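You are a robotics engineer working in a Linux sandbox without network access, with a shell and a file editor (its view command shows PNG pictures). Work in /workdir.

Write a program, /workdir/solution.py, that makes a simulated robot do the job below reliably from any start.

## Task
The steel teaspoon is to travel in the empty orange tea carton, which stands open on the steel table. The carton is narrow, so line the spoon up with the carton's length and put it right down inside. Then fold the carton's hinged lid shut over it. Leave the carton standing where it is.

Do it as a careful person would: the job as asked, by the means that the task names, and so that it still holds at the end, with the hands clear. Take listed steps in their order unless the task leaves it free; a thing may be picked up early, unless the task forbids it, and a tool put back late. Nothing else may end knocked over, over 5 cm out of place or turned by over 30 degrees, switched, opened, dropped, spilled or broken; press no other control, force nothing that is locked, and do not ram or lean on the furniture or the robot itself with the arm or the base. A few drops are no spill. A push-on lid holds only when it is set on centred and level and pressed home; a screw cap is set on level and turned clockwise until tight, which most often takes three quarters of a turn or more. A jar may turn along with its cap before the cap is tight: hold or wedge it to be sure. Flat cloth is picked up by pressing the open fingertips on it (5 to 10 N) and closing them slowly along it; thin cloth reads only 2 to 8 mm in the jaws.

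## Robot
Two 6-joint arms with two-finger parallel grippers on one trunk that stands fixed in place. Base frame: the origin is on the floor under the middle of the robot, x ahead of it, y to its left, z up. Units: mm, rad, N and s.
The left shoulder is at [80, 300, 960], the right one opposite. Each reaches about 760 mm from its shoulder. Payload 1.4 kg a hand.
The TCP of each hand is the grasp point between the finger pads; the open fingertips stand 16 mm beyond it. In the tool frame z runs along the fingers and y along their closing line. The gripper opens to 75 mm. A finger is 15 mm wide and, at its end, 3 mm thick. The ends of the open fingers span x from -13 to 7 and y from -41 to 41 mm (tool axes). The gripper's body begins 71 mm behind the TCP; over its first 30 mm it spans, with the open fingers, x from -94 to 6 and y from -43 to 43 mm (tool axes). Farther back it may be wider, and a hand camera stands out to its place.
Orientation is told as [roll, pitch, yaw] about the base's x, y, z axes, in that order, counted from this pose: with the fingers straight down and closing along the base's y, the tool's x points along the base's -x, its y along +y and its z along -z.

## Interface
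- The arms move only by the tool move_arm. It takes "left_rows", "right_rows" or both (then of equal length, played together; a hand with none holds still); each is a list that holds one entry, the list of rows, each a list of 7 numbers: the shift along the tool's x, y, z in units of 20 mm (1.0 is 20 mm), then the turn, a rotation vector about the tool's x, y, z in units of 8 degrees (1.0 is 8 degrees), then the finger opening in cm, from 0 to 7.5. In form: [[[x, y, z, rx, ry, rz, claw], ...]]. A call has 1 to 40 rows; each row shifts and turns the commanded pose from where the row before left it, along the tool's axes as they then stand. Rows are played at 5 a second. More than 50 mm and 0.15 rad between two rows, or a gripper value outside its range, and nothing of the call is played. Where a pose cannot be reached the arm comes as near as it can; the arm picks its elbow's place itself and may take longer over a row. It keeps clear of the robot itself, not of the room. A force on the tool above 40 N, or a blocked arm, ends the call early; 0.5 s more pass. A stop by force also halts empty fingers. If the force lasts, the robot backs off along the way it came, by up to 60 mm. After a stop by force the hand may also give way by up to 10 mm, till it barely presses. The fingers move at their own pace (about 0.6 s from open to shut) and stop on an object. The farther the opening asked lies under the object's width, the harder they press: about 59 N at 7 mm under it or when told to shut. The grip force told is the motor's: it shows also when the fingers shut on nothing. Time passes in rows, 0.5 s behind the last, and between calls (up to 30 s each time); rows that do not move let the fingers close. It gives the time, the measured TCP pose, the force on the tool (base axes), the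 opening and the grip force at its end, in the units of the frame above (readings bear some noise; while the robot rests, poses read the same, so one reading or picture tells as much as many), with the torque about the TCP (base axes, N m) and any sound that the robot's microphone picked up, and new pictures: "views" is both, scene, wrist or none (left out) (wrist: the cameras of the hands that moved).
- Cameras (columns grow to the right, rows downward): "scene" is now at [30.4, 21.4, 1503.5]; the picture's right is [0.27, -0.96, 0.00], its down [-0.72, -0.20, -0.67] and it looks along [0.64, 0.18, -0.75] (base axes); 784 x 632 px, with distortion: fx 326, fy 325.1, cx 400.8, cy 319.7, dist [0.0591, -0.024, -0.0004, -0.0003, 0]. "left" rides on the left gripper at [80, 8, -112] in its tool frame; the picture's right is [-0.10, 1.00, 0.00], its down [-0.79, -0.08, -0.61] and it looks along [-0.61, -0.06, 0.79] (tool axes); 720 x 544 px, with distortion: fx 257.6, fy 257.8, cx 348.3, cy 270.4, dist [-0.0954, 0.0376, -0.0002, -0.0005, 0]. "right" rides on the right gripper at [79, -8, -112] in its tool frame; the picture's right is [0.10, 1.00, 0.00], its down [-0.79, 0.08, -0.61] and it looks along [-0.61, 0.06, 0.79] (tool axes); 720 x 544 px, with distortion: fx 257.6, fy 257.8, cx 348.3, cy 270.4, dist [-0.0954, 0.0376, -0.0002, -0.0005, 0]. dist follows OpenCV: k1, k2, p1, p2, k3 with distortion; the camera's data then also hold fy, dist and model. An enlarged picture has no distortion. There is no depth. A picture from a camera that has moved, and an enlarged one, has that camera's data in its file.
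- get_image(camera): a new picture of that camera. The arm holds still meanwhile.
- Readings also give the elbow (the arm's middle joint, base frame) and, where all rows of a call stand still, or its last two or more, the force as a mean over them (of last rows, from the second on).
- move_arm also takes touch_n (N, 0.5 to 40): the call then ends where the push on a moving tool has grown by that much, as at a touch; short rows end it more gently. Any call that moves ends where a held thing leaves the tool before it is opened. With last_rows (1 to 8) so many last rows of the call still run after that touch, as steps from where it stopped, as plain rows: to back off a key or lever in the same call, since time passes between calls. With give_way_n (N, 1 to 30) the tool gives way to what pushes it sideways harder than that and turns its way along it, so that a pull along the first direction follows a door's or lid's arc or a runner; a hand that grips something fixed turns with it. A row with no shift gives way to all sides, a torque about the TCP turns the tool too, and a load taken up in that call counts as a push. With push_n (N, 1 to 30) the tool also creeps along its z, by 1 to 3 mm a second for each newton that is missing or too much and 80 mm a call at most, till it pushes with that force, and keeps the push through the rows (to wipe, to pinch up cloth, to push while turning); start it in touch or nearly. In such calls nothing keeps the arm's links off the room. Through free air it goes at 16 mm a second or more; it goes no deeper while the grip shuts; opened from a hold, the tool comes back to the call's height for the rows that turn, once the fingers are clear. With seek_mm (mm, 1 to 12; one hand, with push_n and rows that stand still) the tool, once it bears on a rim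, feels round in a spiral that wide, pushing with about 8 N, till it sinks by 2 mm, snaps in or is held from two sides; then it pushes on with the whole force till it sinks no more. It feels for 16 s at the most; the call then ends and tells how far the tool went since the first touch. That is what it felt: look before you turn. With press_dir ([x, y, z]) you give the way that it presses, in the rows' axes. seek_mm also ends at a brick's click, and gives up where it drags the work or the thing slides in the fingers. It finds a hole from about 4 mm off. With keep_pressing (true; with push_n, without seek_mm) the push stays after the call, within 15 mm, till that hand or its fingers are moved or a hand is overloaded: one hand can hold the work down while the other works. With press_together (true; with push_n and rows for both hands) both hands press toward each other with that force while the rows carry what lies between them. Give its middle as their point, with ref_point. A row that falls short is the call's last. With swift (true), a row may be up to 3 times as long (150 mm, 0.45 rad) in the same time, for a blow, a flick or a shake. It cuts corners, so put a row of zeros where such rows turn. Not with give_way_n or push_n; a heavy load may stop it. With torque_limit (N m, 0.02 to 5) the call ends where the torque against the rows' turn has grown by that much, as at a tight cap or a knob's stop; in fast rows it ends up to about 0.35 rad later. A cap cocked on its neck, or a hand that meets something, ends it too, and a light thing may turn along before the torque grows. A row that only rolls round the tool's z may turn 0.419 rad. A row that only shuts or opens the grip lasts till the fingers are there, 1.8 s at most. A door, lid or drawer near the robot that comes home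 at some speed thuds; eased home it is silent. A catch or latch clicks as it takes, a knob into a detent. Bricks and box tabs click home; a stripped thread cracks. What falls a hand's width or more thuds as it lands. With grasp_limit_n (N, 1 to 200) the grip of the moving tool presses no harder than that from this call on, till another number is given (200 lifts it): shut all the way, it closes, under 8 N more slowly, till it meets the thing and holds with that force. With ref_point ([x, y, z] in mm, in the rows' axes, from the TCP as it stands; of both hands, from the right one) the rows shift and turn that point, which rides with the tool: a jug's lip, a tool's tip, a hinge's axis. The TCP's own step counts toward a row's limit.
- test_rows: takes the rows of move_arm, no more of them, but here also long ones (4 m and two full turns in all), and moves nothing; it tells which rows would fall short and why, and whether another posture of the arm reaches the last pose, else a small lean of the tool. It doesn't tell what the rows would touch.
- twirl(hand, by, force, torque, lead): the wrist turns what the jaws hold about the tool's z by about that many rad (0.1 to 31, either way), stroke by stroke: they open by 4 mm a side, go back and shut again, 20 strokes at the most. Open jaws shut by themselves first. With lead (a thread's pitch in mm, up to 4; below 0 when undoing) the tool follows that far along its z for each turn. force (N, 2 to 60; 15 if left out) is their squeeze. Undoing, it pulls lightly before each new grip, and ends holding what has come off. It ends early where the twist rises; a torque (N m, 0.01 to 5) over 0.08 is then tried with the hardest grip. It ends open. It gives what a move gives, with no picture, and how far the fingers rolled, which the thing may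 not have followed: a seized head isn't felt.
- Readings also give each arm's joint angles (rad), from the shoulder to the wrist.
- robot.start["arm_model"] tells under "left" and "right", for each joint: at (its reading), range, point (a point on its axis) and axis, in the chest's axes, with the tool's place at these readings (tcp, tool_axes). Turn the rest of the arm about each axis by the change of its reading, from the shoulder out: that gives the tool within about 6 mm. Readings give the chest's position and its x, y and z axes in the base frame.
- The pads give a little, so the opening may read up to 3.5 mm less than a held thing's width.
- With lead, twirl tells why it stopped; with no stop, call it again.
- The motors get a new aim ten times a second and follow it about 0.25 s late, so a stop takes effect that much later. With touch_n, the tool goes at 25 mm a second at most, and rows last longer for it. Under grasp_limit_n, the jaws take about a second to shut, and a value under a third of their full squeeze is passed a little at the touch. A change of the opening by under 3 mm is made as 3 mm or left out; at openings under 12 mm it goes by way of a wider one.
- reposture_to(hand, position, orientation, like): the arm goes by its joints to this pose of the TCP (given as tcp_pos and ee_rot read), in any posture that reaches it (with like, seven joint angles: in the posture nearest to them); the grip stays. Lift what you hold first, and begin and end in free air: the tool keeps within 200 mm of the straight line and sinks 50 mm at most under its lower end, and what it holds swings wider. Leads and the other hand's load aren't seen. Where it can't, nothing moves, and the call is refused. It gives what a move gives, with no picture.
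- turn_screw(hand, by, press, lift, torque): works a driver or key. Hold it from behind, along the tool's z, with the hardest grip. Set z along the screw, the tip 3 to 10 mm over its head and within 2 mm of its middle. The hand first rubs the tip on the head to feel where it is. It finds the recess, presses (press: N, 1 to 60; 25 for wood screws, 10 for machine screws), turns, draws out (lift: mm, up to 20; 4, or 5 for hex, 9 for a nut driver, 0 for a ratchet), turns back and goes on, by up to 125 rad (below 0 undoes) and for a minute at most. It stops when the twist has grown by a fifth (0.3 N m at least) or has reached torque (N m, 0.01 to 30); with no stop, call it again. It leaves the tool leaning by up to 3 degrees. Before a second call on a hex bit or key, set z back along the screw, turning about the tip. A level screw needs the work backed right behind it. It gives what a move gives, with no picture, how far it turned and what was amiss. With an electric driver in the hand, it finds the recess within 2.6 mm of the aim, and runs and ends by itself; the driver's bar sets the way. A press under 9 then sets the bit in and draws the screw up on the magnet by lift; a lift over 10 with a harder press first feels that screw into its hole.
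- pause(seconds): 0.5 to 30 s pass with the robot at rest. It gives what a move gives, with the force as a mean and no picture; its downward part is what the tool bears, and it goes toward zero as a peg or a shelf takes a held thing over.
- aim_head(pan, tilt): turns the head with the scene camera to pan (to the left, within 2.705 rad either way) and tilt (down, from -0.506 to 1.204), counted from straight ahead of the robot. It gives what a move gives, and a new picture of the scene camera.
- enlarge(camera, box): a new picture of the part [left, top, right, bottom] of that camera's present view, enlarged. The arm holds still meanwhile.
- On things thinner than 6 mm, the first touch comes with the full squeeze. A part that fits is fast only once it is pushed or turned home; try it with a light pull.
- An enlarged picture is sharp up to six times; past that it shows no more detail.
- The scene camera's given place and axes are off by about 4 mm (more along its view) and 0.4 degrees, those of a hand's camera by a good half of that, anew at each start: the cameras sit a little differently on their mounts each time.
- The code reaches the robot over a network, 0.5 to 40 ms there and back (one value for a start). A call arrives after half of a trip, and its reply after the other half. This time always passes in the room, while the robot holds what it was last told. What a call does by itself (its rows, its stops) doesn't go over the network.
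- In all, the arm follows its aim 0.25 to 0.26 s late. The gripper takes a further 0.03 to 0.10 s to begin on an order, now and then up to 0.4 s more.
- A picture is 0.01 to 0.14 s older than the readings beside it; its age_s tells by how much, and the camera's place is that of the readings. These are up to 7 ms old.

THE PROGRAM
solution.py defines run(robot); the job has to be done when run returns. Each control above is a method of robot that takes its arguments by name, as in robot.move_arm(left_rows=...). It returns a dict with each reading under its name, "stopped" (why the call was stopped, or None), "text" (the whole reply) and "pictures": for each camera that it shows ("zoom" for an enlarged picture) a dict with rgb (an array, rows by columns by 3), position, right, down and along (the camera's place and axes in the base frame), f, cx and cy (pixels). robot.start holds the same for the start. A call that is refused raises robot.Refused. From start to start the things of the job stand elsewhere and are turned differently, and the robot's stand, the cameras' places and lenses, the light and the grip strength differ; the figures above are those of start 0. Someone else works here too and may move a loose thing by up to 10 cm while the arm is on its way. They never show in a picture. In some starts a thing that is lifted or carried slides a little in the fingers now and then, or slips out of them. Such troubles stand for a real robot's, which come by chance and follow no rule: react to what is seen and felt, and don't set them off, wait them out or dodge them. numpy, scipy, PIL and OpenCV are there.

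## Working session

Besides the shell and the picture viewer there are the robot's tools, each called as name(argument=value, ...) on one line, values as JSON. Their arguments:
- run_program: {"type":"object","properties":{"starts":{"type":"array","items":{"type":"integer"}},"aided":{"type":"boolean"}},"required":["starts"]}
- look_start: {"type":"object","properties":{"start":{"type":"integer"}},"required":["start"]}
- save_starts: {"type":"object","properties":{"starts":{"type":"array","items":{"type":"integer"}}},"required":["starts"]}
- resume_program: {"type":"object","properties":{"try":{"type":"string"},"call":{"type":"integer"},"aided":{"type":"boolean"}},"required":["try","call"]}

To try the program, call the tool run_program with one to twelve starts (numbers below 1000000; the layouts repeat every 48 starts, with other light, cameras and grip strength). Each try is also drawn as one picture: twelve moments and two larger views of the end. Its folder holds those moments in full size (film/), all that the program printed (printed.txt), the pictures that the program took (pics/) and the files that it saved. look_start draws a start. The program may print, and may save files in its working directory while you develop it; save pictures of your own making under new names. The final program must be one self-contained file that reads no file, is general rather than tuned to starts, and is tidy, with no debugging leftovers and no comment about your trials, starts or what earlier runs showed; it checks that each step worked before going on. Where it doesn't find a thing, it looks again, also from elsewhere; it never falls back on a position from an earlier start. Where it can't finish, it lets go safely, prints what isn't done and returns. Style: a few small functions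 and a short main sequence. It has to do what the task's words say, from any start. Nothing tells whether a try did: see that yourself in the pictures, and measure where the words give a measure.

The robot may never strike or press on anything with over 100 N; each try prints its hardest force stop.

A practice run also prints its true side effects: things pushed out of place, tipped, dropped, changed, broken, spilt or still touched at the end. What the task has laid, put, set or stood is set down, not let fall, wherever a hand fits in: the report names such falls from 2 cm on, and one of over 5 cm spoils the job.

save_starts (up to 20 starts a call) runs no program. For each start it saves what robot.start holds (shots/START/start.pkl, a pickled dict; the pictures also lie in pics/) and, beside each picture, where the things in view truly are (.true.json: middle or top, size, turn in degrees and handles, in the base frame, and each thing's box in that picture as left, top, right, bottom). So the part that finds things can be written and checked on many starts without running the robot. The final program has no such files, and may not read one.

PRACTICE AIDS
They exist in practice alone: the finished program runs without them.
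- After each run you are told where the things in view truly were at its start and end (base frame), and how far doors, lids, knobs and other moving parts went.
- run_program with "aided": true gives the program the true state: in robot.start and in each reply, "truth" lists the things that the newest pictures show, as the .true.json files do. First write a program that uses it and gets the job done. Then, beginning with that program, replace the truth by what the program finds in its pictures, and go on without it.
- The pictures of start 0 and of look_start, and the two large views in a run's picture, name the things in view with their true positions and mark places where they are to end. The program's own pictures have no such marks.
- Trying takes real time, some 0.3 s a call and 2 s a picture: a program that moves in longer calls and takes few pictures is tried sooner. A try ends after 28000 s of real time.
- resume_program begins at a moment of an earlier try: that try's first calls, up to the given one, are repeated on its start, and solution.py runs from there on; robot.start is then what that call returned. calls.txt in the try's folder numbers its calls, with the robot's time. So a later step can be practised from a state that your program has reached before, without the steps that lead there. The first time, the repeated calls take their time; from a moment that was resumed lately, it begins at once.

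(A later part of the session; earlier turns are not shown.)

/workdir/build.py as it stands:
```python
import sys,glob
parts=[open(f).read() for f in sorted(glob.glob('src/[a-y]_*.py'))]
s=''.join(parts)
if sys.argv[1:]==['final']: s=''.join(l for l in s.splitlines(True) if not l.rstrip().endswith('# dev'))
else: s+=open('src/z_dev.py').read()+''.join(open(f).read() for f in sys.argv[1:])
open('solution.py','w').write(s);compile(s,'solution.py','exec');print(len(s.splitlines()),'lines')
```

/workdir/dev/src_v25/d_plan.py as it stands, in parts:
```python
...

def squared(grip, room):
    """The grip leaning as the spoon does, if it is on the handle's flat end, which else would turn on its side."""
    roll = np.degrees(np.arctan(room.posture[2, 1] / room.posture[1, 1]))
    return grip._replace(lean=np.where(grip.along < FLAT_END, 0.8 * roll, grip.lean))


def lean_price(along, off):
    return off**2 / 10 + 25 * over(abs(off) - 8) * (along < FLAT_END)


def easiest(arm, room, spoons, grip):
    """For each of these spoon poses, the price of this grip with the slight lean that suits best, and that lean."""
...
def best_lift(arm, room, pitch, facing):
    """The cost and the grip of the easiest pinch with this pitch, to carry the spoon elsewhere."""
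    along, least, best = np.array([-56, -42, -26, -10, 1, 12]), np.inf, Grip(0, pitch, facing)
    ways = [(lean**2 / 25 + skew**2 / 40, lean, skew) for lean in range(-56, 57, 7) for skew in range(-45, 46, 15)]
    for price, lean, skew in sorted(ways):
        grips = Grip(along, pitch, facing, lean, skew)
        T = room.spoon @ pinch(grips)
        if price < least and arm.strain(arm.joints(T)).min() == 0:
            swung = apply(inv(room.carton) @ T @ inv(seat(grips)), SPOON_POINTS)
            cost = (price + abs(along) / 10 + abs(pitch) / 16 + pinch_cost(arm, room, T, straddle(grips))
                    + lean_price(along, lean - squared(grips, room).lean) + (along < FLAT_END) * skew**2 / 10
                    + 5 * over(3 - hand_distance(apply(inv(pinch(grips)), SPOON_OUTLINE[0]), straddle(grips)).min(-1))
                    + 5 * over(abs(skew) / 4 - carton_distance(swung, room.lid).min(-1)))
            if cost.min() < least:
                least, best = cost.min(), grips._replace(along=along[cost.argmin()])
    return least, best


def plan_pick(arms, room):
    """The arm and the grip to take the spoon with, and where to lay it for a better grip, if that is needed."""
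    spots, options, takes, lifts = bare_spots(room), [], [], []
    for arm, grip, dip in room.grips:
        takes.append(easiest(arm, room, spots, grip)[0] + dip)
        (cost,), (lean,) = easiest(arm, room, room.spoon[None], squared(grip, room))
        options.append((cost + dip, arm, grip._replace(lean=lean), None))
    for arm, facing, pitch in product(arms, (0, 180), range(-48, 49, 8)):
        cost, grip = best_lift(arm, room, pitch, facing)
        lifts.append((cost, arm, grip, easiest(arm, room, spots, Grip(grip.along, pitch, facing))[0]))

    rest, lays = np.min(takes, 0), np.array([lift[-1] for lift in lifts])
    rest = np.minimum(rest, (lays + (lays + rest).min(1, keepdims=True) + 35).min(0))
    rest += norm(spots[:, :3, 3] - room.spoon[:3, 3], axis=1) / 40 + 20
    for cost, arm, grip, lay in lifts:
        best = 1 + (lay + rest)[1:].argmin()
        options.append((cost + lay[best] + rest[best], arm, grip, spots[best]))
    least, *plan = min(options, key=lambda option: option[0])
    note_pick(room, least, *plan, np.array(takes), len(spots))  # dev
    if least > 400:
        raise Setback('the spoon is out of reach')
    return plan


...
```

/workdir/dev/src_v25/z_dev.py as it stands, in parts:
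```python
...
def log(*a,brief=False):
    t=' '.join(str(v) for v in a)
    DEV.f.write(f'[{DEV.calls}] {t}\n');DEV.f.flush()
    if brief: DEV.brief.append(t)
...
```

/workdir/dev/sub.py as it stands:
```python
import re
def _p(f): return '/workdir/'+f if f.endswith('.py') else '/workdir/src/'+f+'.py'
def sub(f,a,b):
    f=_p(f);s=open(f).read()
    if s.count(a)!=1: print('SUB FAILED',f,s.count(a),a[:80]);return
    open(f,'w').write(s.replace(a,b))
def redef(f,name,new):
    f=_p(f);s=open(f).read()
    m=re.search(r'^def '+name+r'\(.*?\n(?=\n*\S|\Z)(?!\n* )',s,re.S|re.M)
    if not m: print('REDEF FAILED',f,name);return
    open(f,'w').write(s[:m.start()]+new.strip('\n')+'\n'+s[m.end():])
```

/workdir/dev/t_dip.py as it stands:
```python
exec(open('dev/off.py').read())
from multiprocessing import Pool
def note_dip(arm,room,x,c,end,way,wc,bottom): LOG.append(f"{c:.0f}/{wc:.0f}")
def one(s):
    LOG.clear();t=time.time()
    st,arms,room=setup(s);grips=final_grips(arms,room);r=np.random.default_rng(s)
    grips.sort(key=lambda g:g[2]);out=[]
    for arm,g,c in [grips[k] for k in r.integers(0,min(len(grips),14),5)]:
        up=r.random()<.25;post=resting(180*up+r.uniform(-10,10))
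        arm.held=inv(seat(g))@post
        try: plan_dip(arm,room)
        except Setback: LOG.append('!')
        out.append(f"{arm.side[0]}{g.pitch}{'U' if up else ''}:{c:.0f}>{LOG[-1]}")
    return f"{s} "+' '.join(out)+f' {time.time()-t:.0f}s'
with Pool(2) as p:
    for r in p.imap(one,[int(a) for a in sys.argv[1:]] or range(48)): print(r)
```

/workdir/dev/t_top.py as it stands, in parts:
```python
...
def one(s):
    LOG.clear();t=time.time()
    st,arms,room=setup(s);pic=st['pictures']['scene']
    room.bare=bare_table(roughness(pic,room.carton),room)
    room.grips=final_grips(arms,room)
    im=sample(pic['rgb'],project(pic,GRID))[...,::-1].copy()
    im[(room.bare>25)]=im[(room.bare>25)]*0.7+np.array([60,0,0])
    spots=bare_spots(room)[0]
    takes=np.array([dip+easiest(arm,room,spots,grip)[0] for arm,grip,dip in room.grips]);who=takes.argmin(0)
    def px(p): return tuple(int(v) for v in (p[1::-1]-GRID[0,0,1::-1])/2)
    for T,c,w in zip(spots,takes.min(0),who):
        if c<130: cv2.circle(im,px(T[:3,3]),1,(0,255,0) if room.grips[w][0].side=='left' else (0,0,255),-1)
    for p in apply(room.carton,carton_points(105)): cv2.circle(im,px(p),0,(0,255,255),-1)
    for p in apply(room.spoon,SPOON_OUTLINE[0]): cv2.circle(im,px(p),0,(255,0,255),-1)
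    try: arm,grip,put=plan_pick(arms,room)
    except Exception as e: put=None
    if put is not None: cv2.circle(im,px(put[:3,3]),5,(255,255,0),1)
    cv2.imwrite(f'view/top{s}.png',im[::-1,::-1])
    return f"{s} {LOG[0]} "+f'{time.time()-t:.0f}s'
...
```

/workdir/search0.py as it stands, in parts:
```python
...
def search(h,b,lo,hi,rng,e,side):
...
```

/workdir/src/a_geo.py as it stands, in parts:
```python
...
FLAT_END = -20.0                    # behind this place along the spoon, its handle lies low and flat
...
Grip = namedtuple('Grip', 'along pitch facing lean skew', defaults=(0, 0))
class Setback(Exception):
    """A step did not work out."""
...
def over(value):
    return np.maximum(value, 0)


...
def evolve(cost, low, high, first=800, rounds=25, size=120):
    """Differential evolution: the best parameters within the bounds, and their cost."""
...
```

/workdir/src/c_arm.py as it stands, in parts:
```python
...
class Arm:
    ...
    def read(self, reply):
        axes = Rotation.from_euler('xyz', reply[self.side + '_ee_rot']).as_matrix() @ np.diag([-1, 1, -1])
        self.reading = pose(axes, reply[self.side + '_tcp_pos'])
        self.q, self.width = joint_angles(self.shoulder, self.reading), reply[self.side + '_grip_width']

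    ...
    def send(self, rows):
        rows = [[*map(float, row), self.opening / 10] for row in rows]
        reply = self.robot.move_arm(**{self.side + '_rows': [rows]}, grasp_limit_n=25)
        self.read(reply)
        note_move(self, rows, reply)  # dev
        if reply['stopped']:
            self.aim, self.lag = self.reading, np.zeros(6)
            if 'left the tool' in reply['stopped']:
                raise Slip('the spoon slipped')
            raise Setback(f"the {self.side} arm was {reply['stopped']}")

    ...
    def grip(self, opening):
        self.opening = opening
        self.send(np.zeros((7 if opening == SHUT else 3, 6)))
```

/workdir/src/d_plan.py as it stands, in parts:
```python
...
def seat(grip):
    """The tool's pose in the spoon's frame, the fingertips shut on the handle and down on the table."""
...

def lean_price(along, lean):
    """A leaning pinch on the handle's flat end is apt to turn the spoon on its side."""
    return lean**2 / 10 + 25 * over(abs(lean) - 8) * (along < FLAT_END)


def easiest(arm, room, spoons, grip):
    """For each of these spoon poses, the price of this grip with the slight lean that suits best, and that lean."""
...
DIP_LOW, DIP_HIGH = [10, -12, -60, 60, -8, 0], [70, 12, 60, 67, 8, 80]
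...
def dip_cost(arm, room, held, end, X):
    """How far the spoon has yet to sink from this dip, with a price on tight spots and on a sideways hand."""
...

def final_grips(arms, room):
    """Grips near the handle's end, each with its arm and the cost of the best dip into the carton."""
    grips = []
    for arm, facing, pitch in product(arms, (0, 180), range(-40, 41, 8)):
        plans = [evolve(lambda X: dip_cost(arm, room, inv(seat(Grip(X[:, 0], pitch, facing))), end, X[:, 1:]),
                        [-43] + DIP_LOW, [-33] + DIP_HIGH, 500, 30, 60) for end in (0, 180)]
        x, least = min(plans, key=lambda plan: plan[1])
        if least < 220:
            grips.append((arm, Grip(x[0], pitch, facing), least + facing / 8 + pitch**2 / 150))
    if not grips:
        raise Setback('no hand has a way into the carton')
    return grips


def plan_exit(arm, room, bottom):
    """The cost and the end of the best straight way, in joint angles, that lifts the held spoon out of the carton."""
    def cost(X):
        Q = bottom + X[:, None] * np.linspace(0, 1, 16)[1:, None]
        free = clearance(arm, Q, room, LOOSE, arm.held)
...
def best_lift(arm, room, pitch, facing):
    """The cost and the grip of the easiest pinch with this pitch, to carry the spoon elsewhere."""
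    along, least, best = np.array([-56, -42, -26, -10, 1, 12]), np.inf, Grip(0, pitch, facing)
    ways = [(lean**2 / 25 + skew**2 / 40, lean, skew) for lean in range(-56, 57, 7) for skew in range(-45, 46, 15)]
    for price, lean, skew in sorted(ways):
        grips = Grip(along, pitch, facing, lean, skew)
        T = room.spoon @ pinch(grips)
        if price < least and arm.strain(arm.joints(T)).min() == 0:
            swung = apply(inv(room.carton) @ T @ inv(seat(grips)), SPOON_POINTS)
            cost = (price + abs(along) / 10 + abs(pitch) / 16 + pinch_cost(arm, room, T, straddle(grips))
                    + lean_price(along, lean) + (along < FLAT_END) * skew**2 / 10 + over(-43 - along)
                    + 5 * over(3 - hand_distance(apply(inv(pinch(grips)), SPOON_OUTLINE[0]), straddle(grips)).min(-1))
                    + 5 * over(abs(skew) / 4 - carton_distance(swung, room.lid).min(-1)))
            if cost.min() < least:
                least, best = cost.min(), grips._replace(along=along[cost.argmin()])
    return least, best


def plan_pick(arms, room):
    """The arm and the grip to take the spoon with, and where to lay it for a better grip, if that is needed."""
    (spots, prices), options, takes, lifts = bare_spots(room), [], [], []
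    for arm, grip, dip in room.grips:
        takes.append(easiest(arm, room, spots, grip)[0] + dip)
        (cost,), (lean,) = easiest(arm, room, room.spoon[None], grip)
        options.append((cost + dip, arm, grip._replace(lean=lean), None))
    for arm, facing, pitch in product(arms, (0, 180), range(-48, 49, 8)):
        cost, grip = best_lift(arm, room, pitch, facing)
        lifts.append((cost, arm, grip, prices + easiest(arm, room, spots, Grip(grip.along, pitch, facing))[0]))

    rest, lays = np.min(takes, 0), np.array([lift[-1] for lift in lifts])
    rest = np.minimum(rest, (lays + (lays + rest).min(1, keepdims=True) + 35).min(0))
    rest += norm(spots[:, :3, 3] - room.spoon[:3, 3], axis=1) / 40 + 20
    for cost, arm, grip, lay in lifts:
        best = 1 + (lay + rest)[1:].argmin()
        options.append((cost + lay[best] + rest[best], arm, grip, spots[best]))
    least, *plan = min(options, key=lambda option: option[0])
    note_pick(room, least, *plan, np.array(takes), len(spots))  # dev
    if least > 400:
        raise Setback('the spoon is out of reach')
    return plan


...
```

run_program(starts=[25,2,27,43], aided=true)

```text
start 25: the program ran to its end; ended at 1957 s after 1213 calls; force stops 0; side effects: none; picture: runs/030_start25/film.png
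truly, at the start (base frame, mm): teaspoon middle [458.0, -65.0, 911.0], turned -17.0 degrees; tea box middle [650.0, 70.0, 954.0], turned 150.0 degrees; tea box lid middle [631.0, 38.0, 1036.0], turned to 105.0 degrees (shut 0.0, open 105.0); red jar lid middle [566.0, 400.0, 907.0], turned -90.0 degrees; can opener head middle [345.0, 643.0, 917.0], slid to -0.0 (shut 0.0, open 100.0)
truly, at the end (base frame, mm): teaspoon middle [616.0, -173.0, 911.0], turned -8.0 degrees; tea box middle [650.0, 70.0, 954.0], turned 150.0 degrees; tea box lid middle [631.0, 38.0, 1036.0], turned to 105.0 degrees (shut 0.0, open 105.0); red jar lid middle [566.0, 400.0, 907.0], turned -90.0 degrees; can opener crank middle [253.0, 643.0, 1017.0], turned to 0.0 degrees (shut 0.0, open 360.0); can opener head middle [345.0, 643.0, 917.0], slid to -0.0 (shut 0.0, open 100.0)
truly, parts that move: tea box lid turns from 0 (shut) to 105 (open) degrees: 105 at the start, 105 to 105 on the way, 105 at the end; can opener head slides from 0 (shut) to 100 (open) mm: -0 at the start, -0 to -0 on the way, -0 at the end; can opener crank turns from 0 (shut) to 360 (open) degrees: 0 at the start, 0 to 0 on the way, 0 at the end; silver drive wheel turns from 0 (shut) to 360 (open) degrees: 0 at the start, 0 to 0 on the way, 0 at the end; tap lever turns from 0 (shut) to 42 (open) degrees: 0 at the start, 0 to 0 on the way, 0 at the end
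cpu 95 calls 1213

start 2: the program ran to its end; ended at 2095 s after 1242 calls; force stops 0; side effects: none; picture: runs/030_start2/film.png
truly, at the start (base frame, mm): teaspoon middle [508.0, -265.0, 911.0], turned 79.0 degrees; tea box middle [545.0, -66.0, 954.0], turned -167.0 degrees; tea box lid middle [553.0, -102.0, 1036.0], turned to 105.0 degrees (shut 0.0, open 105.0); red jar lid middle [598.0, 217.0, 907.0], turned -90.0 degrees; can opener head middle [295.0, 643.0, 917.0], slid to -0.0 (shut 0.0, open 100.0)
truly, at the end (base frame, mm): teaspoon middle [494.0, 98.0, 911.0], turned -92.0 degrees; tea box middle [545.0, -66.0, 954.0], turned -166.0 degrees; tea box lid middle [553.0, -103.0, 1036.0], turned to 105.0 degrees (shut 0.0, open 105.0); red jar lid middle [598.0, 217.0, 907.0], turned -90.0 degrees
truly, parts that move: tea box lid turns from 0 (shut) to 105 (open) degrees: 105 at the start, 105 to 105 on the way, 105 at the end; can opener head slides from 0 (shut) to 100 (open) mm: -0 at the start, -0 to -0 on the way, -0 at the end; can opener crank turns from 0 (shut) to 360 (open) degrees: 0 at the start, 0 to 0 on the way, 0 at the end; silver drive wheel turns from 0 (shut) to 360 (open) degrees: 0 at the start, 0 to 0 on the way, 0 at the end; tap lever turns from 0 (shut) to 42 (open) degrees: 0 at the start, 0 to 0 on the way, 0 at the end; tap spout turns from 0 (shut) to 140 (open) degrees: 0 at the start, 0 to 0 on the way, 0 at the end
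cpu 110 calls 1242

start 27: the program ran to its end; ended at 2111 s after 1305 calls; force stops 0; side effects: none; picture: runs/030_start27/film.png
truly, at the start (base frame, mm): teaspoon middle [499.0, -91.0, 911.0], turned 82.0 degrees; tea box middle [560.0, 66.0, 954.0], turned -152.0 degrees; tea box lid middle [577.0, 33.0, 1036.0], turned to 105.0 degrees (shut 0.0, open 105.0); red jar lid middle [566.0, 350.0, 907.0], turned -90.0 degrees; can opener head middle [395.0, 593.0, 917.0], slid to -0.0 (shut 0.0, open 100.0)
truly, at the end (base frame, mm): teaspoon middle [602.0, -210.0, 911.0], turned -130.0 degrees; tea box middle [560.0, 66.0, 954.0], turned -152.0 degrees; tea box lid middle [577.0, 33.0, 1036.0], turned to 105.0 degrees (shut 0.0, open 105.0); can opener crank middle [303.0, 593.0, 1017.0], turned to 0.0 degrees (shut 0.0, open 360.0); red jar lid middle [566.0, 350.0, 907.0], turned -90.0 degrees; silver drive wheel middle [421.0, 593.0, 953.0], turned to 0.0 degrees (shut 0.0, open 360.0); can opener head middle [395.0, 593.0, 917.0], slid to -0.0 (shut 0.0, open 100.0)
truly, parts that move: tea box lid turns from 0 (shut) to 105 (open) degrees: 105 at the start, 105 to 105 on the way, 105 at the end; can opener head slides from 0 (shut) to 100 (open) mm: -0 at the start, -0 to -0 on the way, -0 at the end; can opener crank turns from 0 (shut) to 360 (open) degrees: 0 at the start, 0 to 0 on the way, 0 at the end; silver drive wheel turns from 0 (shut) to 360 (open) degrees: 0 at the start, 0 to 0 on the way, 0 at the end
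cpu 140 calls 1305

start 43: the program ran to its end; ended at 1838 s after 1083 calls; force stops 0; side effects: none; picture: runs/030_start43/film.png
truly, at the start (base frame, mm): teaspoon middle [531.0, -185.0, 911.0], turned 151.0 degrees; tea box middle [496.0, 11.0, 954.0], turned -17.0 degrees; tea box lid middle [507.0, 47.0, 1036.0], turned to 105.0 degrees (shut 0.0, open 105.0); red jar lid middle [456.0, 400.0, 907.0], turned -90.0 degrees; can opener head middle [245.0, 643.0, 917.0], slid to -0.0 (shut 0.0, open 100.0)
truly, at the end (base frame, mm): teaspoon middle [379.0, -133.0, 911.0], turned -98.0 degrees; tea box middle [496.0, 11.0, 954.0], turned -17.0 degrees; tea box lid middle [507.0, 47.0, 1036.0], turned to 105.0 degrees (shut 0.0, open 105.0); red jar lid middle [456.0, 400.0, 907.0], turned -90.0 degrees; can opener crank middle [153.0, 643.0, 1017.0], turned to 0.0 degrees (shut 0.0, open 360.0); can opener head middle [245.0, 643.0, 917.0], slid to -0.0 (shut 0.0, open 100.0)
truly, parts that move: tea box lid turns from 0 (shut) to 105 (open) degrees: 105 at the start, 105 to 105 on the way, 105 at the end; can opener head slides from 0 (shut) to 100 (open) mm: -0 at the start, -0 to -0 on the way, -0 at the end; silver drive wheel turns from 0 (shut) to 360 (open) degrees: 0 at the start, 0 to 0 on the way, 0 at the end; can opener crank turns from 0 (shut) to 360 (open) degrees: 0 at the start, 0 to 0 on the way, 0 at the end; tap lever turns from 0 (shut) to 42 (open) degrees: 0 at the start, 0 to 0 on the way, 0 at the end
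cpu 92 calls 1083
```

```bash
cd /workdir && cat > dev/stat5.py <<'EOF'
import glob,re,sys
from collections import defaultdict
G=defaultdict(list)
for f in sorted(glob.glob(sys.argv[1])):
    for l in open(f):
        m=re.search(r'\] X s(\S+) m(\d) F(\d+) tilt (\d+) est (\S+) (.) f(\d+) s\S+ p(\S+) l(\S+) k\S+ \[(.*)\]',l)
        if not m or 'not where' in l or 'lies' in l: continue
        W=m[10].split(', ');t=int(m[4]);ok=len(W)==4 and "'" not in m[10] and float(W[-1])>3
        cls='flat' if t<9 else 'up' if t>90 else 'roll'
        G[(cls,m[1],m[2] if cls=='roll' else '-',m[3])].append((f'{t}:' if cls=='roll' else '')+('ok' if ok else '/'.join(w.strip("'")[:5] for w in W)))
for k in sorted(G): print(k,sum('ok' in x for x in G[k]),'of',len(G[k]),' '.join(G[k]))
EOF
python dev/stat5.py 'runs/030_*/log.txt'
```

```text
('flat', '-30', '-', '10') 4 of 4 ok ok ok ok
('flat', '-30', '-', '25') 5 of 5 ok ok ok ok ok
('flat', '-42', '-', '10') 7 of 8 ok ok ok ok ok ok ok 2.4
('flat', '-42', '-', '25') 3 of 4 ok 1.7 ok ok
('roll', '-30', '0', '10') 9 of 10 18:ok 13:ok 13:1.9 13:ok 13:ok 13:ok 18:ok 18:ok 13:ok 13:ok
('roll', '-30', '0', '25') 6 of 10 13:ok 18:1.9 13:1.9 18:ok 18:ok 13:ok 18:1.9 13:ok 18:2.0 13:ok
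('roll', '-30', '1', '10') 10 of 10 13:ok 13:ok 18:ok 13:ok 13:ok 13:ok 13:ok 18:ok 18:ok 13:ok
('roll', '-30', '1', '25') 11 of 11 13:ok 13:ok 13:ok 18:ok 13:ok 13:ok 13:ok 13:ok 18:ok 18:ok 13:ok
('roll', '-42', '0', '10') 6 of 10 13:ok 13:1.9 13:7.6/is no 13:ok 13:ok 13:ok 18:ok 18:2.0 13:slipp 13:ok
('roll', '-42', '0', '25') 5 of 10 13:1.5 18:1.9 18:ok 18:0.8 13:ok 13:ok 18:ok 18:1.7 13:2.0 18:ok
('roll', '-42', '1', '10') 10 of 10 18:ok 13:ok 13:ok 18:ok 13:ok 13:ok 18:ok 18:ok 18:ok 18:ok
('roll', '-42', '1', '25') 9 of 11 18:ok 13:ok 18:ok 18:ok 13:ok 13:ok 13:ok 13:ok 18:ok 13:1.7 13:1.0
('up', '-30', '-', '10') 0 of 1 2.0
```

```bash
cd /workdir && python - <<'EOF'
import glob,re,numpy as np
from collections import defaultdict
G=defaultdict(list)
for f in sorted(glob.glob('runs/030_*/log.txt')):
    h=None
    for l in open(f):
        m=re.search(r'hold o\d+ q(\S+) w \S+ \[(.*?)\].*nominal err \[(.*?)\]',l)
        if m: h=m
        m=re.search(r'\] X s(\S+) m(\d) F(\d+) tilt (\d+) est (\S+) (.) f(\d+)',l)
        if m and h:
            if m[7]=='0': G[(m[1],m[3],m[2])].append([float(h[1])]+[float(v) for v in h[2].split(',')])
            h=None
for k in sorted(G):
    a=np.array(G[k]);print(k,len(a),'q min',a[:,0].min(),'mean',a.mean(0).round(1)[1:],'sd',a.std(0).round(1)[1:])
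EOF
grep -h '\] X' runs/030_*/log.txt | grep "1\.[0-9]\]\|2\.[0-9]\]" | grep 'm1\|tilt [05] \|tilt 1[57]'
```

```text
('-30', '10', '0') 7 q min 0.62 mean [-0.4  0.  -0.  -1.6  0.8  0.1] sd [1.3 0.7 0.5 6.  1.4 1.7]
('-30', '10', '1') 7 q min 0.68 mean [-0.4  0.1 -0.5  0.5  1.4  0.1] sd [1.9 0.7 0.6 8.2 0.7 0.7]
('-30', '25', '0') 3 q min 0.67 mean [ 0.  -0.4 -0.4  2.7  1.8 -1.2] sd [0.9 0.2 0.1 4.3 0.8 1.5]
('-30', '25', '1') 10 q min 0.65 mean [-0.3 -0.4 -0.1 -2.3  0.4  0.2] sd [1.4 0.5 0.8 5.7 0.6 0.9]
('-42', '10', '0') 4 q min 0.68 mean [-1.3  0.  -0.1  2.9  0.4 -1. ] sd [1.2 0.7 1.  8.8 0.9 1.3]
('-42', '10', '1') 7 q min 0.69 mean [-0.3 -0.1  0.3 -4.4  0.6  0.3] sd [0.8 0.6 1.  6.2 0.6 0.2]
('-42', '25', '0') 3 q min 0.75 mean [-0.7 -0.8 -0.8  0.9  0.1  2.3] sd [1.8 0.4 0.8 2.3 1.2 0.6]
('-42', '25', '1') 6 q min 0.64 mean [-0.  -0.3  0.2  1.7  0.6  0.2] sd [1.5 0.4 0.7 4.  1.  0.8]
[50] X s-42 m1 F25 tilt 0 est -7 r f0 s-42 p24 l-0 k0 [1.7]
[360] X s-42 m1 F25 tilt 13 est -18 r f0 s-42 p0 l-16 k0 [1.7]
[554] X s-30 m1 F10 tilt 155 est 156 r f0 s-30 p0 l0 k0 [2.0]
[761] X s-42 m1 F25 tilt 13 est -16 r f0 s-42 p8 l-15 k0 [1.0]
[860] X s-42 m0 F10 tilt 5 est 2 r f0 s-42 p8 l0 k0 [2.4]
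```

```bash
cd /workdir && cat > /tmp/e.py <<'EOF'
exec(open('dev/sub.py').read())
redef('d_plan','lean_price','''
def squared(grip, room):
    """The grip leaning as the spoon does, whose flat handle would else turn on its side between the fingers."""
    roll = (room.roll + 90) % 180 - 90
    return grip._replace(lean=0.9 * roll * (abs(roll) > 9))


def lean_price(along, off):
    """The price of leaning this far off the square."""
    return off**2 / 10 + 25 * over(abs(off) - 8) * (along < FLAT_END)
''')
redef('d_plan','final_grips','''
def final_grips(arms, room):
    """Grips near the handle's end, each with its arm and the cost of the best dip into the carton."""
    def cost(X):
        return dip_cost(arm, room, inv(seat(Grip(X[:, 0], pitch, facing))), end, X[:, 1:]) + 1.2 * (-32 - X[:, 0])

    grips = []
    for arm, facing, pitch in product(arms, (0, 180), range(-40, 41, 8)):
        plans = []
        for end in (0, 180):
            plans.append(evolve(cost, [-44] + DIP_LOW, [-32] + DIP_HIGH, 500, 30, 60))
        x, least = min(plans, key=lambda plan: plan[1])
        if least < 230:
            grips.append((arm, Grip(x[0], pitch, facing), least + facing / 8 + pitch**2 / 150))
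    if not grips:
        raise Setback('no hand has a way into the carton')
    return grips
''')
sub('d_plan',"+ lean_price(along, lean) + (along","+ lean_price(along, lean - squared(grips, room).lean) + (along")
sub('d_plan',"easiest(arm, room, room.spoon[None], grip)","easiest(arm, room, room.spoon[None], squared(grip, room))")
sub('e_task',"easiest(arm, room, room.spoon[None], grip)","easiest(arm, room, room.spoon[None], squared(grip, room))")
sub('c_arm',"grasp_limit_n=25","grasp_limit_n=12")
EOF
python /tmp/e.py; python build.py; python dev/t_dip.py 42 17 21 8 13 0 5 44;  timeout 400 python dev/t_top.py 2 5 8 11 13 17 21 24 42 41 39 22
```

```text
1371 lines
42 l0:192>175/3 r24:214>190/2 l24:213>195/1 r0:201>194/3 r0:201>194/2 20s
17 l40:117>94/4 l40:117>97/5 l8:61>61/3 l16U:66>61/4 l0:82>62/4 19s
21 l32U:97>70/3 r16:207>191/3 l40U:118>89/3 r8:201>188/5 l-40:198>! 19s
8 l-24:137>116/3 r-8:83>71/12 r24:77>59/3 l32:150>192/2 r16:69>57/3 18s
13 l-40:71>51/6 l-40:71>52/3 r16U:69>58/3 r16:69>59/4 l0:53>52/5 23s
0 l40U:162>132/21 r-16:143>127/4 r8:142>61/5 r32:101>106/14 r40U:127>109/15 21s
5 r-8:62>61/3 l16:76>56/5 l-24U:46>48/7 l16:76>54/4 l-32U:59>46/7 23s
44 l16:66>58/4 r0:57>59/5 l-40:68>55/4 l0:58>43/4 l16:66>56/3 19s
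2 50 (dir 50 1st 50 best 50 n1501) r f0 s-34 p-8 l0.0 k0 14s
5 83 (dir 285 1st 49 best 49 n1501) r f0 s1 p48 l0 k0 -> [503. -82.] 13s
8 141 (dir inf 1st 76 best 63 n1501) r f180 s-26 p-48 l7 k0 -> [ 591. -179.] 12s
11 123 (dir inf 1st 61 best 60 n1501) r f180 s-42 p-48 l7 k0 -> [452. 166.] 12s
13 343 (dir inf 1st 61 best 57 n1501) r f180 s1 p-48 l-35 k-45 -> [ 605. -243.] 13s
17 92 (dir inf 1st 66 best 61 n1501) r f180 s1 p-32 l0 k0 -> [449. -20.] 13s
21 89 (dir 210 1st 61 best 61 n1501) r f0 s1 p8 l0 k0 -> [421. -15.] 13s
24 167 (dir inf 1st 56 best 56 n1501) r f0 s12 p48 l-14 k15 -> [481. 206.] 13s
42 202 (dir 202 1st 192 best 192 n1501) r f0 s-44 p16 l0.0 k0 12s
41 134 (dir inf 1st 91 best 57 n1501) r f180 s1 p-48 l0 k0 -> [597. -50.] 13s
39 296 (dir inf 1st 62 best 62 n1501) r f180 s-56 p-48 l-14 k0 -> [ 597. -215.] 15s
22 135 (dir inf 1st 46 best 46 n1501) r f0 s12 p48 l14 k-30 -> [495.  -9.] 14s
```

run_program(starts=[61,87,72,70,90,56], aided=true)

```text
start 61: the program ran to its end; ended at 172 s after 100 calls; force stops 0; side effects: none; picture: runs/031_start61/film.png
truly, at the start (base frame, mm): teaspoon middle [737.0, -118.0, 911.0], turned 106.0 degrees; tea box middle [587.0, 118.0, 954.0], turned -91.0 degrees; tea box lid middle [624.0, 117.0, 1036.0], turned to 105.0 degrees (shut 0.0, open 105.0); red jar lid middle [699.0, 400.0, 907.0], turned -90.0 degrees; can opener head middle [445.0, 643.0, 917.0], slid to -0.0 (shut 0.0, open 100.0); can opener crank middle [353.0, 643.0, 1017.0], turned to 0.0 degrees (shut 0.0, open 360.0)
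truly, at the end (base frame, mm): teaspoon middle [737.0, -118.0, 911.0], turned 106.0 degrees; tea box middle [542.0, 142.0, 954.0], turned -94.0 degrees; tea box lid middle [579.0, 138.0, 1036.0], turned to 105.0 degrees (shut 0.0, open 105.0); can opener crank middle [353.0, 643.0, 1017.0], turned to 0.0 degrees (shut 0.0, open 360.0); can opener head middle [445.0, 643.0, 917.0], slid to -0.0 (shut 0.0, open 100.0)
truly, parts that move: tea box lid turns from 0 (shut) to 105 (open) degrees: 105 at the start, 105 to 105 on the way, 105 at the end; can opener head slides from 0 (shut) to 100 (open) mm: -0 at the start, -0 to -0 on the way, -0 at the end; can opener crank turns from 0 (shut) to 360 (open) degrees: 0 at the start, 0 to 0 on the way, 0 at the end
Not done: the spoon is not in the carton, nor the lid shut.
| ! the spoon is out of reach | STAGE 424 r f180 s-10 p-48 l-42 k-30 | ! the spoon is out of reach | STAGE 423 r f180 s-10 p-48 l-42 k-30 | ! the spoon is out of reach | STAGE 424 r f180 s-10 p-48 l-42 k-30 | ! the spoon is out of reach | STAGE 423 r f180 s-10 p-48 l-42 k-30 | ! the spoon is out of reach | STAGE 421 r f180 s-10 p-48 l-42 k-30 | ! the spoon is out of reach | STAGE 419 r f180 s-10 p-48 l-42 k-30 | ! the spoon is out of reach | STAGE 423 r f180 s-10 p-48 l-42 k-30 | ! the spoon is out of reach | STAGE 421 r f180 s-10 p-48 l-42 k-30 | ! the spoon is out of reach | cpu 97 calls 100

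start 87: the program ran to its end; ended at 405 s after 248 calls; force stops 0; side effects: none; picture: runs/031_start87/film.png
truly, at the start (base frame, mm): teaspoon middle [770.0, -133.0, 911.0], turned 23.0 degrees; tea box middle [635.0, 43.0, 954.0], turned -83.0 degrees; tea box lid middle [672.0, 47.0, 1036.0], turned to 105.0 degrees (shut 0.0, open 105.0); silver drive wheel middle [270.0, 543.0, 953.0], turned to 0.0 degrees (shut 0.0, open 360.0); can opener head middle [245.0, 543.0, 917.0], slid to -0.0 (shut 0.0, open 100.0)
truly, at the end (base frame, mm): tea box middle [631.0, 40.0, 954.0], turned -81.0 degrees; tea box lid middle [628.0, 39.0, 1005.0], turned to -0.0 degrees (shut 0.0, open 105.0); can opener head middle [245.0, 543.0, 917.0], slid to -0.0 (shut 0.0, open 100.0)
truly, parts that move: tea box lid turns from 0 (shut) to 105 (open) degrees: 105 at the start, -0 to 105 on the way, -0 at the end; silver drive wheel turns from 0 (shut) to 360 (open) degrees: 0 at the start, 0 to 0 on the way, 0 at the end; can opener head slides from 0 (shut) to 100 (open) mm: -0 at the start, -0 to -0 on the way, -0 at the end; silver roller arm slides from 0 (shut) to 3 (open) mm: -0 at the start, -0 to -0 on the way, -0 at the end
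STAGE 296 r f180 s-56 p-48 l-14 k0 | STAGE 95 l f0 s1 p-16 l7 k-15 | STAGE 94 l f0 s1 p-24 l7 k-15 | STAGE 94 l f0 s1 p-8 l7 k-15 | PICK 60 l f0 s-32 p-8 l13 k0 | DIP 57/3 | in [2.0, 12.0, 11.0] 18 | FOLD l 23 | DONE lid 0.0 | cpu 74 calls 248

start 72: the program ran to its end; ended at 272 s after 189 calls; force stops 0; side effects: none; picture: runs/031_start72/film.png
truly, at the start (base frame, mm): teaspoon middle [673.0, -21.0, 911.0], turned -179.0 degrees; tea box middle [514.0, 42.0, 954.0], turned 127.0 degrees; tea box lid middle [484.0, 20.0, 1036.0], turned to 105.0 degrees (shut 0.0, open 105.0); red jar lid middle [648.0, 361.0, 907.0], turned -90.0 degrees; can opener head middle [345.0, 643.0, 917.0], slid to -0.0 (shut 0.0, open 100.0); can opener crank middle [253.0, 643.0, 1017.0], turned to 0.0 degrees (shut 0.0, open 360.0)
truly, at the end (base frame, mm): teaspoon middle [509.0, 33.0, 915.0], turned 116.0 degrees; tea box middle [515.0, 41.0, 954.0], turned 127.0 degrees; tea box lid middle [517.0, 43.0, 1005.0], turned to -0.0 degrees (shut 0.0, open 105.0); can opener crank middle [253.0, 643.0, 1017.0], turned to 0.0 degrees (shut 0.0, open 360.0); red jar lid middle [648.0, 361.0, 907.0], turned -90.0 degrees; can opener head middle [345.0, 643.0, 917.0], slid to -0.0 (shut 0.0, open 100.0)
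truly, parts that move: tea box lid turns from 0 (shut) to 105 (open) degrees: 105 at the start, -0 to 105 on the way, -0 at the end; can opener head slides from 0 (shut) to 100 (open) mm: -0 at the start, -0 to -0 on the way, -0 at the end; can opener crank turns from 0 (shut) to 360 (open) degrees: 0 at the start, 0 to 0 on the way, 0 at the end; silver drive wheel turns from 0 (shut) to 360 (open) degrees: 0 at the start, 0 to 0 on the way, 0 at the end
STAGE 151 r f0 s12 p48 l-7 k15 | PICK 51 l f0 s-33 p0 l13 k0 | DIP 46/5 | in [-3.0, 9.0, 11.0] 9 | FOLD r 0 | DONE lid 1.5 | cpu 48 calls 189

start 70: the program ran to its end; ended at 314 s after 150 calls; force stops 0; side effects: none; picture: runs/031_start70/film.png
truly, at the start (base frame, mm): teaspoon middle [686.0, -66.0, 911.0], turned -103.0 degrees; tea box middle [573.0, 191.0, 954.0], turned -57.0 degrees; tea box lid middle [604.0, 211.0, 1036.0], turned to 105.0 degrees (shut 0.0, open 105.0); red jar lid middle [598.0, 407.0, 907.0], turned -90.0 degrees
truly, at the end (base frame, mm): teaspoon middle [686.0, -66.0, 911.0], turned -103.0 degrees; tea box middle [573.0, 191.0, 954.0], turned -57.0 degrees; tea box lid middle [604.0, 211.0, 1036.0], turned to 105.0 degrees (shut 0.0, open 105.0); red jar lid middle [598.0, 407.0, 907.0], turned -90.0 degrees; can opener crank middle [203.0, 693.0, 1017.0], turned to 0.0 degrees (shut 0.0, open 360.0)
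truly, parts that move: tea box lid turns from 0 (shut) to 105 (open) degrees: 105 at the start, 105 to 105 on the way, 105 at the end; can opener crank turns from 0 (shut) to 360 (open) degrees: 0 at the start, 0 to 0 on the way, 0 at the end
Not done: the spoon is not in the carton, nor the lid shut.
spoon lies beyond this grip | STAGE 228 r f0 s1 p48 l28 k-15 | ! the spoon lies beyond this grip | STAGE 239 r f0 s12 p48 l21 k-30 | ! the spoon lies beyond this grip | STAGE 252 r f0 s1 p48 l28 k-15 | ! the spoon lies beyond this grip | STAGE 257 r f0 s12 p40 l35 k0 | ! the spoon lies beyond this grip | STAGE 257 r f0 s12 p48 l21 k-30 | ! the spoon lies beyond this grip | STAGE 271 r f0 s1 p48 l28 k-15 | ! the spoon lies beyond this grip | STAGE 277 r f0 s12 p40 l35 k0 | ! the spoon lies beyond this grip | STAGE 288 r f0 s12 p48 l21 k-30 | ! the spoon lies beyond this grip | cpu 132 calls 150

start 90: the program ran to its end; ended at 181 s after 123 calls; force stops 0; side effects: none; picture: runs/031_start90/film.png
truly, at the start (base frame, mm): teaspoon middle [479.0, -99.0, 911.0], turned -73.0 degrees; tea box middle [709.0, 45.0, 954.0], turned 86.0 degrees; tea box lid middle [672.0, 48.0, 1036.0], turned to 105.0 degrees (shut 0.0, open 105.0); can opener head middle [295.0, 593.0, 917.0], slid to -0.0 (shut 0.0, open 100.0); red jar lid middle [598.0, 428.0, 907.0], turned -90.0 degrees
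truly, at the end (base frame, mm): tea box middle [710.0, 46.0, 954.0], turned 86.0 degrees; tea box lid middle [713.0, 47.0, 1005.0], turned to -0.0 degrees (shut 0.0, open 105.0); can opener crank middle [203.0, 593.0, 1017.0], turned to 0.0 degrees (shut 0.0, open 360.0); can opener head middle [295.0, 593.0, 917.0], slid to -0.0 (shut 0.0, open 100.0); red jar lid middle [598.0, 428.0, 907.0], turned -90.0 degrees
truly, parts that move: tea box lid turns from 0 (shut) to 105 (open) degrees: 105 at the start, -0 to 105 on the way, -0 at the end; can opener head slides from 0 (shut) to 100 (open) mm: -0 at the start, -0 to -0 on the way, -0 at the end; can opener crank turns from 0 (shut) to 360 (open) degrees: 0 at the start, 0 to 0 on the way, 0 at the end; silver drive wheel turns from 0 (shut) to 360 (open) degrees: 0 at the start, 0 to 0 on the way, 0 at the end
PICK 200 r f0 s-43 p8 l7 k0 | DIP 178/2 | in [4.0, -8.0, 11.0] 0 | FOLD l 0 | DONE lid 0.0 | cpu 31 calls 123

start 56: the program ran to its end; ended at 731 s after 466 calls; force stops 0; side effects: none; picture: runs/031_start56/film.png
truly, at the start (base frame, mm): teaspoon middle [680.0, -126.0, 911.0], turned -26.0 degrees; tea box middle [635.0, 134.0, 954.0], turned 49.0 degrees; tea box lid middle [607.0, 159.0, 1036.0], turned to 105.0 degrees (shut 0.0, open 105.0); red jar lid middle [619.0, 450.0, 907.0], turned -90.0 degrees; can opener head middle [495.0, 693.0, 917.0], slid to -0.0 (shut 0.0, open 100.0); can opener crank middle [403.0, 693.0, 1017.0], turned to 0.0 degrees (shut 0.0, open 360.0)
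truly, at the end (base frame, mm): tea box middle [636.0, 135.0, 954.0], turned 49.0 degrees; tea box lid middle [639.0, 133.0, 1005.0], turned to -0.0 degrees (shut 0.0, open 105.0); red jar lid middle [619.0, 450.0, 907.0], turned -90.0 degrees; can opener crank middle [403.0, 693.0, 1017.0], turned to 0.0 degrees (shut 0.0, open 360.0)
truly, parts that move: tea box lid turns from 0 (shut) to 105 (open) degrees: 105 at the start, -0 to 105 on the way, -0 at the end; can opener head slides from 0 (shut) to 100 (open) mm: -0 at the start, -0 to -0 on the way, -0 at the end; can opener crank turns from 0 (shut) to 360 (open) degrees: 0 at the start, 0 to 0 on the way, 0 at the end
STAGE 119 r f180 s-26 p-48 l7 k0 | PICK 73 r f0 s-32 p-8 l-7 k0 | DIP 67/8 | ! the spoon slipped | STAGE 188 r f180 s-10 p-48 l0 k-45 | STAGE 138 r f180 s1 p-48 l7 k-30 | STAGE 136 r f180 s1 p-48 l7 k-30 | STAGE 136 r f0 s1 p-32 l0 k-15 | STAGE 137 r f180 s1 p-48 l7 k-30 | ! the spoon slipped | STAGE 106 r f0 s-10 p-32 l0 k0 | PICK 74 r f0 s-32 p0 l-7 k0 | ! the spoon slipped | PICK 97 r f0 s-32 p-8 l-7 k0 | ! the spoon slipped | STAGE 114 r f180 s-10 p-48 l0 k0 | PICK 73 r f0 s-32 p0 l-7 k0 | DIP 60/3 | in [3.0, -8.0, 11.0] 0 | FOLD l 0 | DONE lid 0.0 | cpu 136 calls 466
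```

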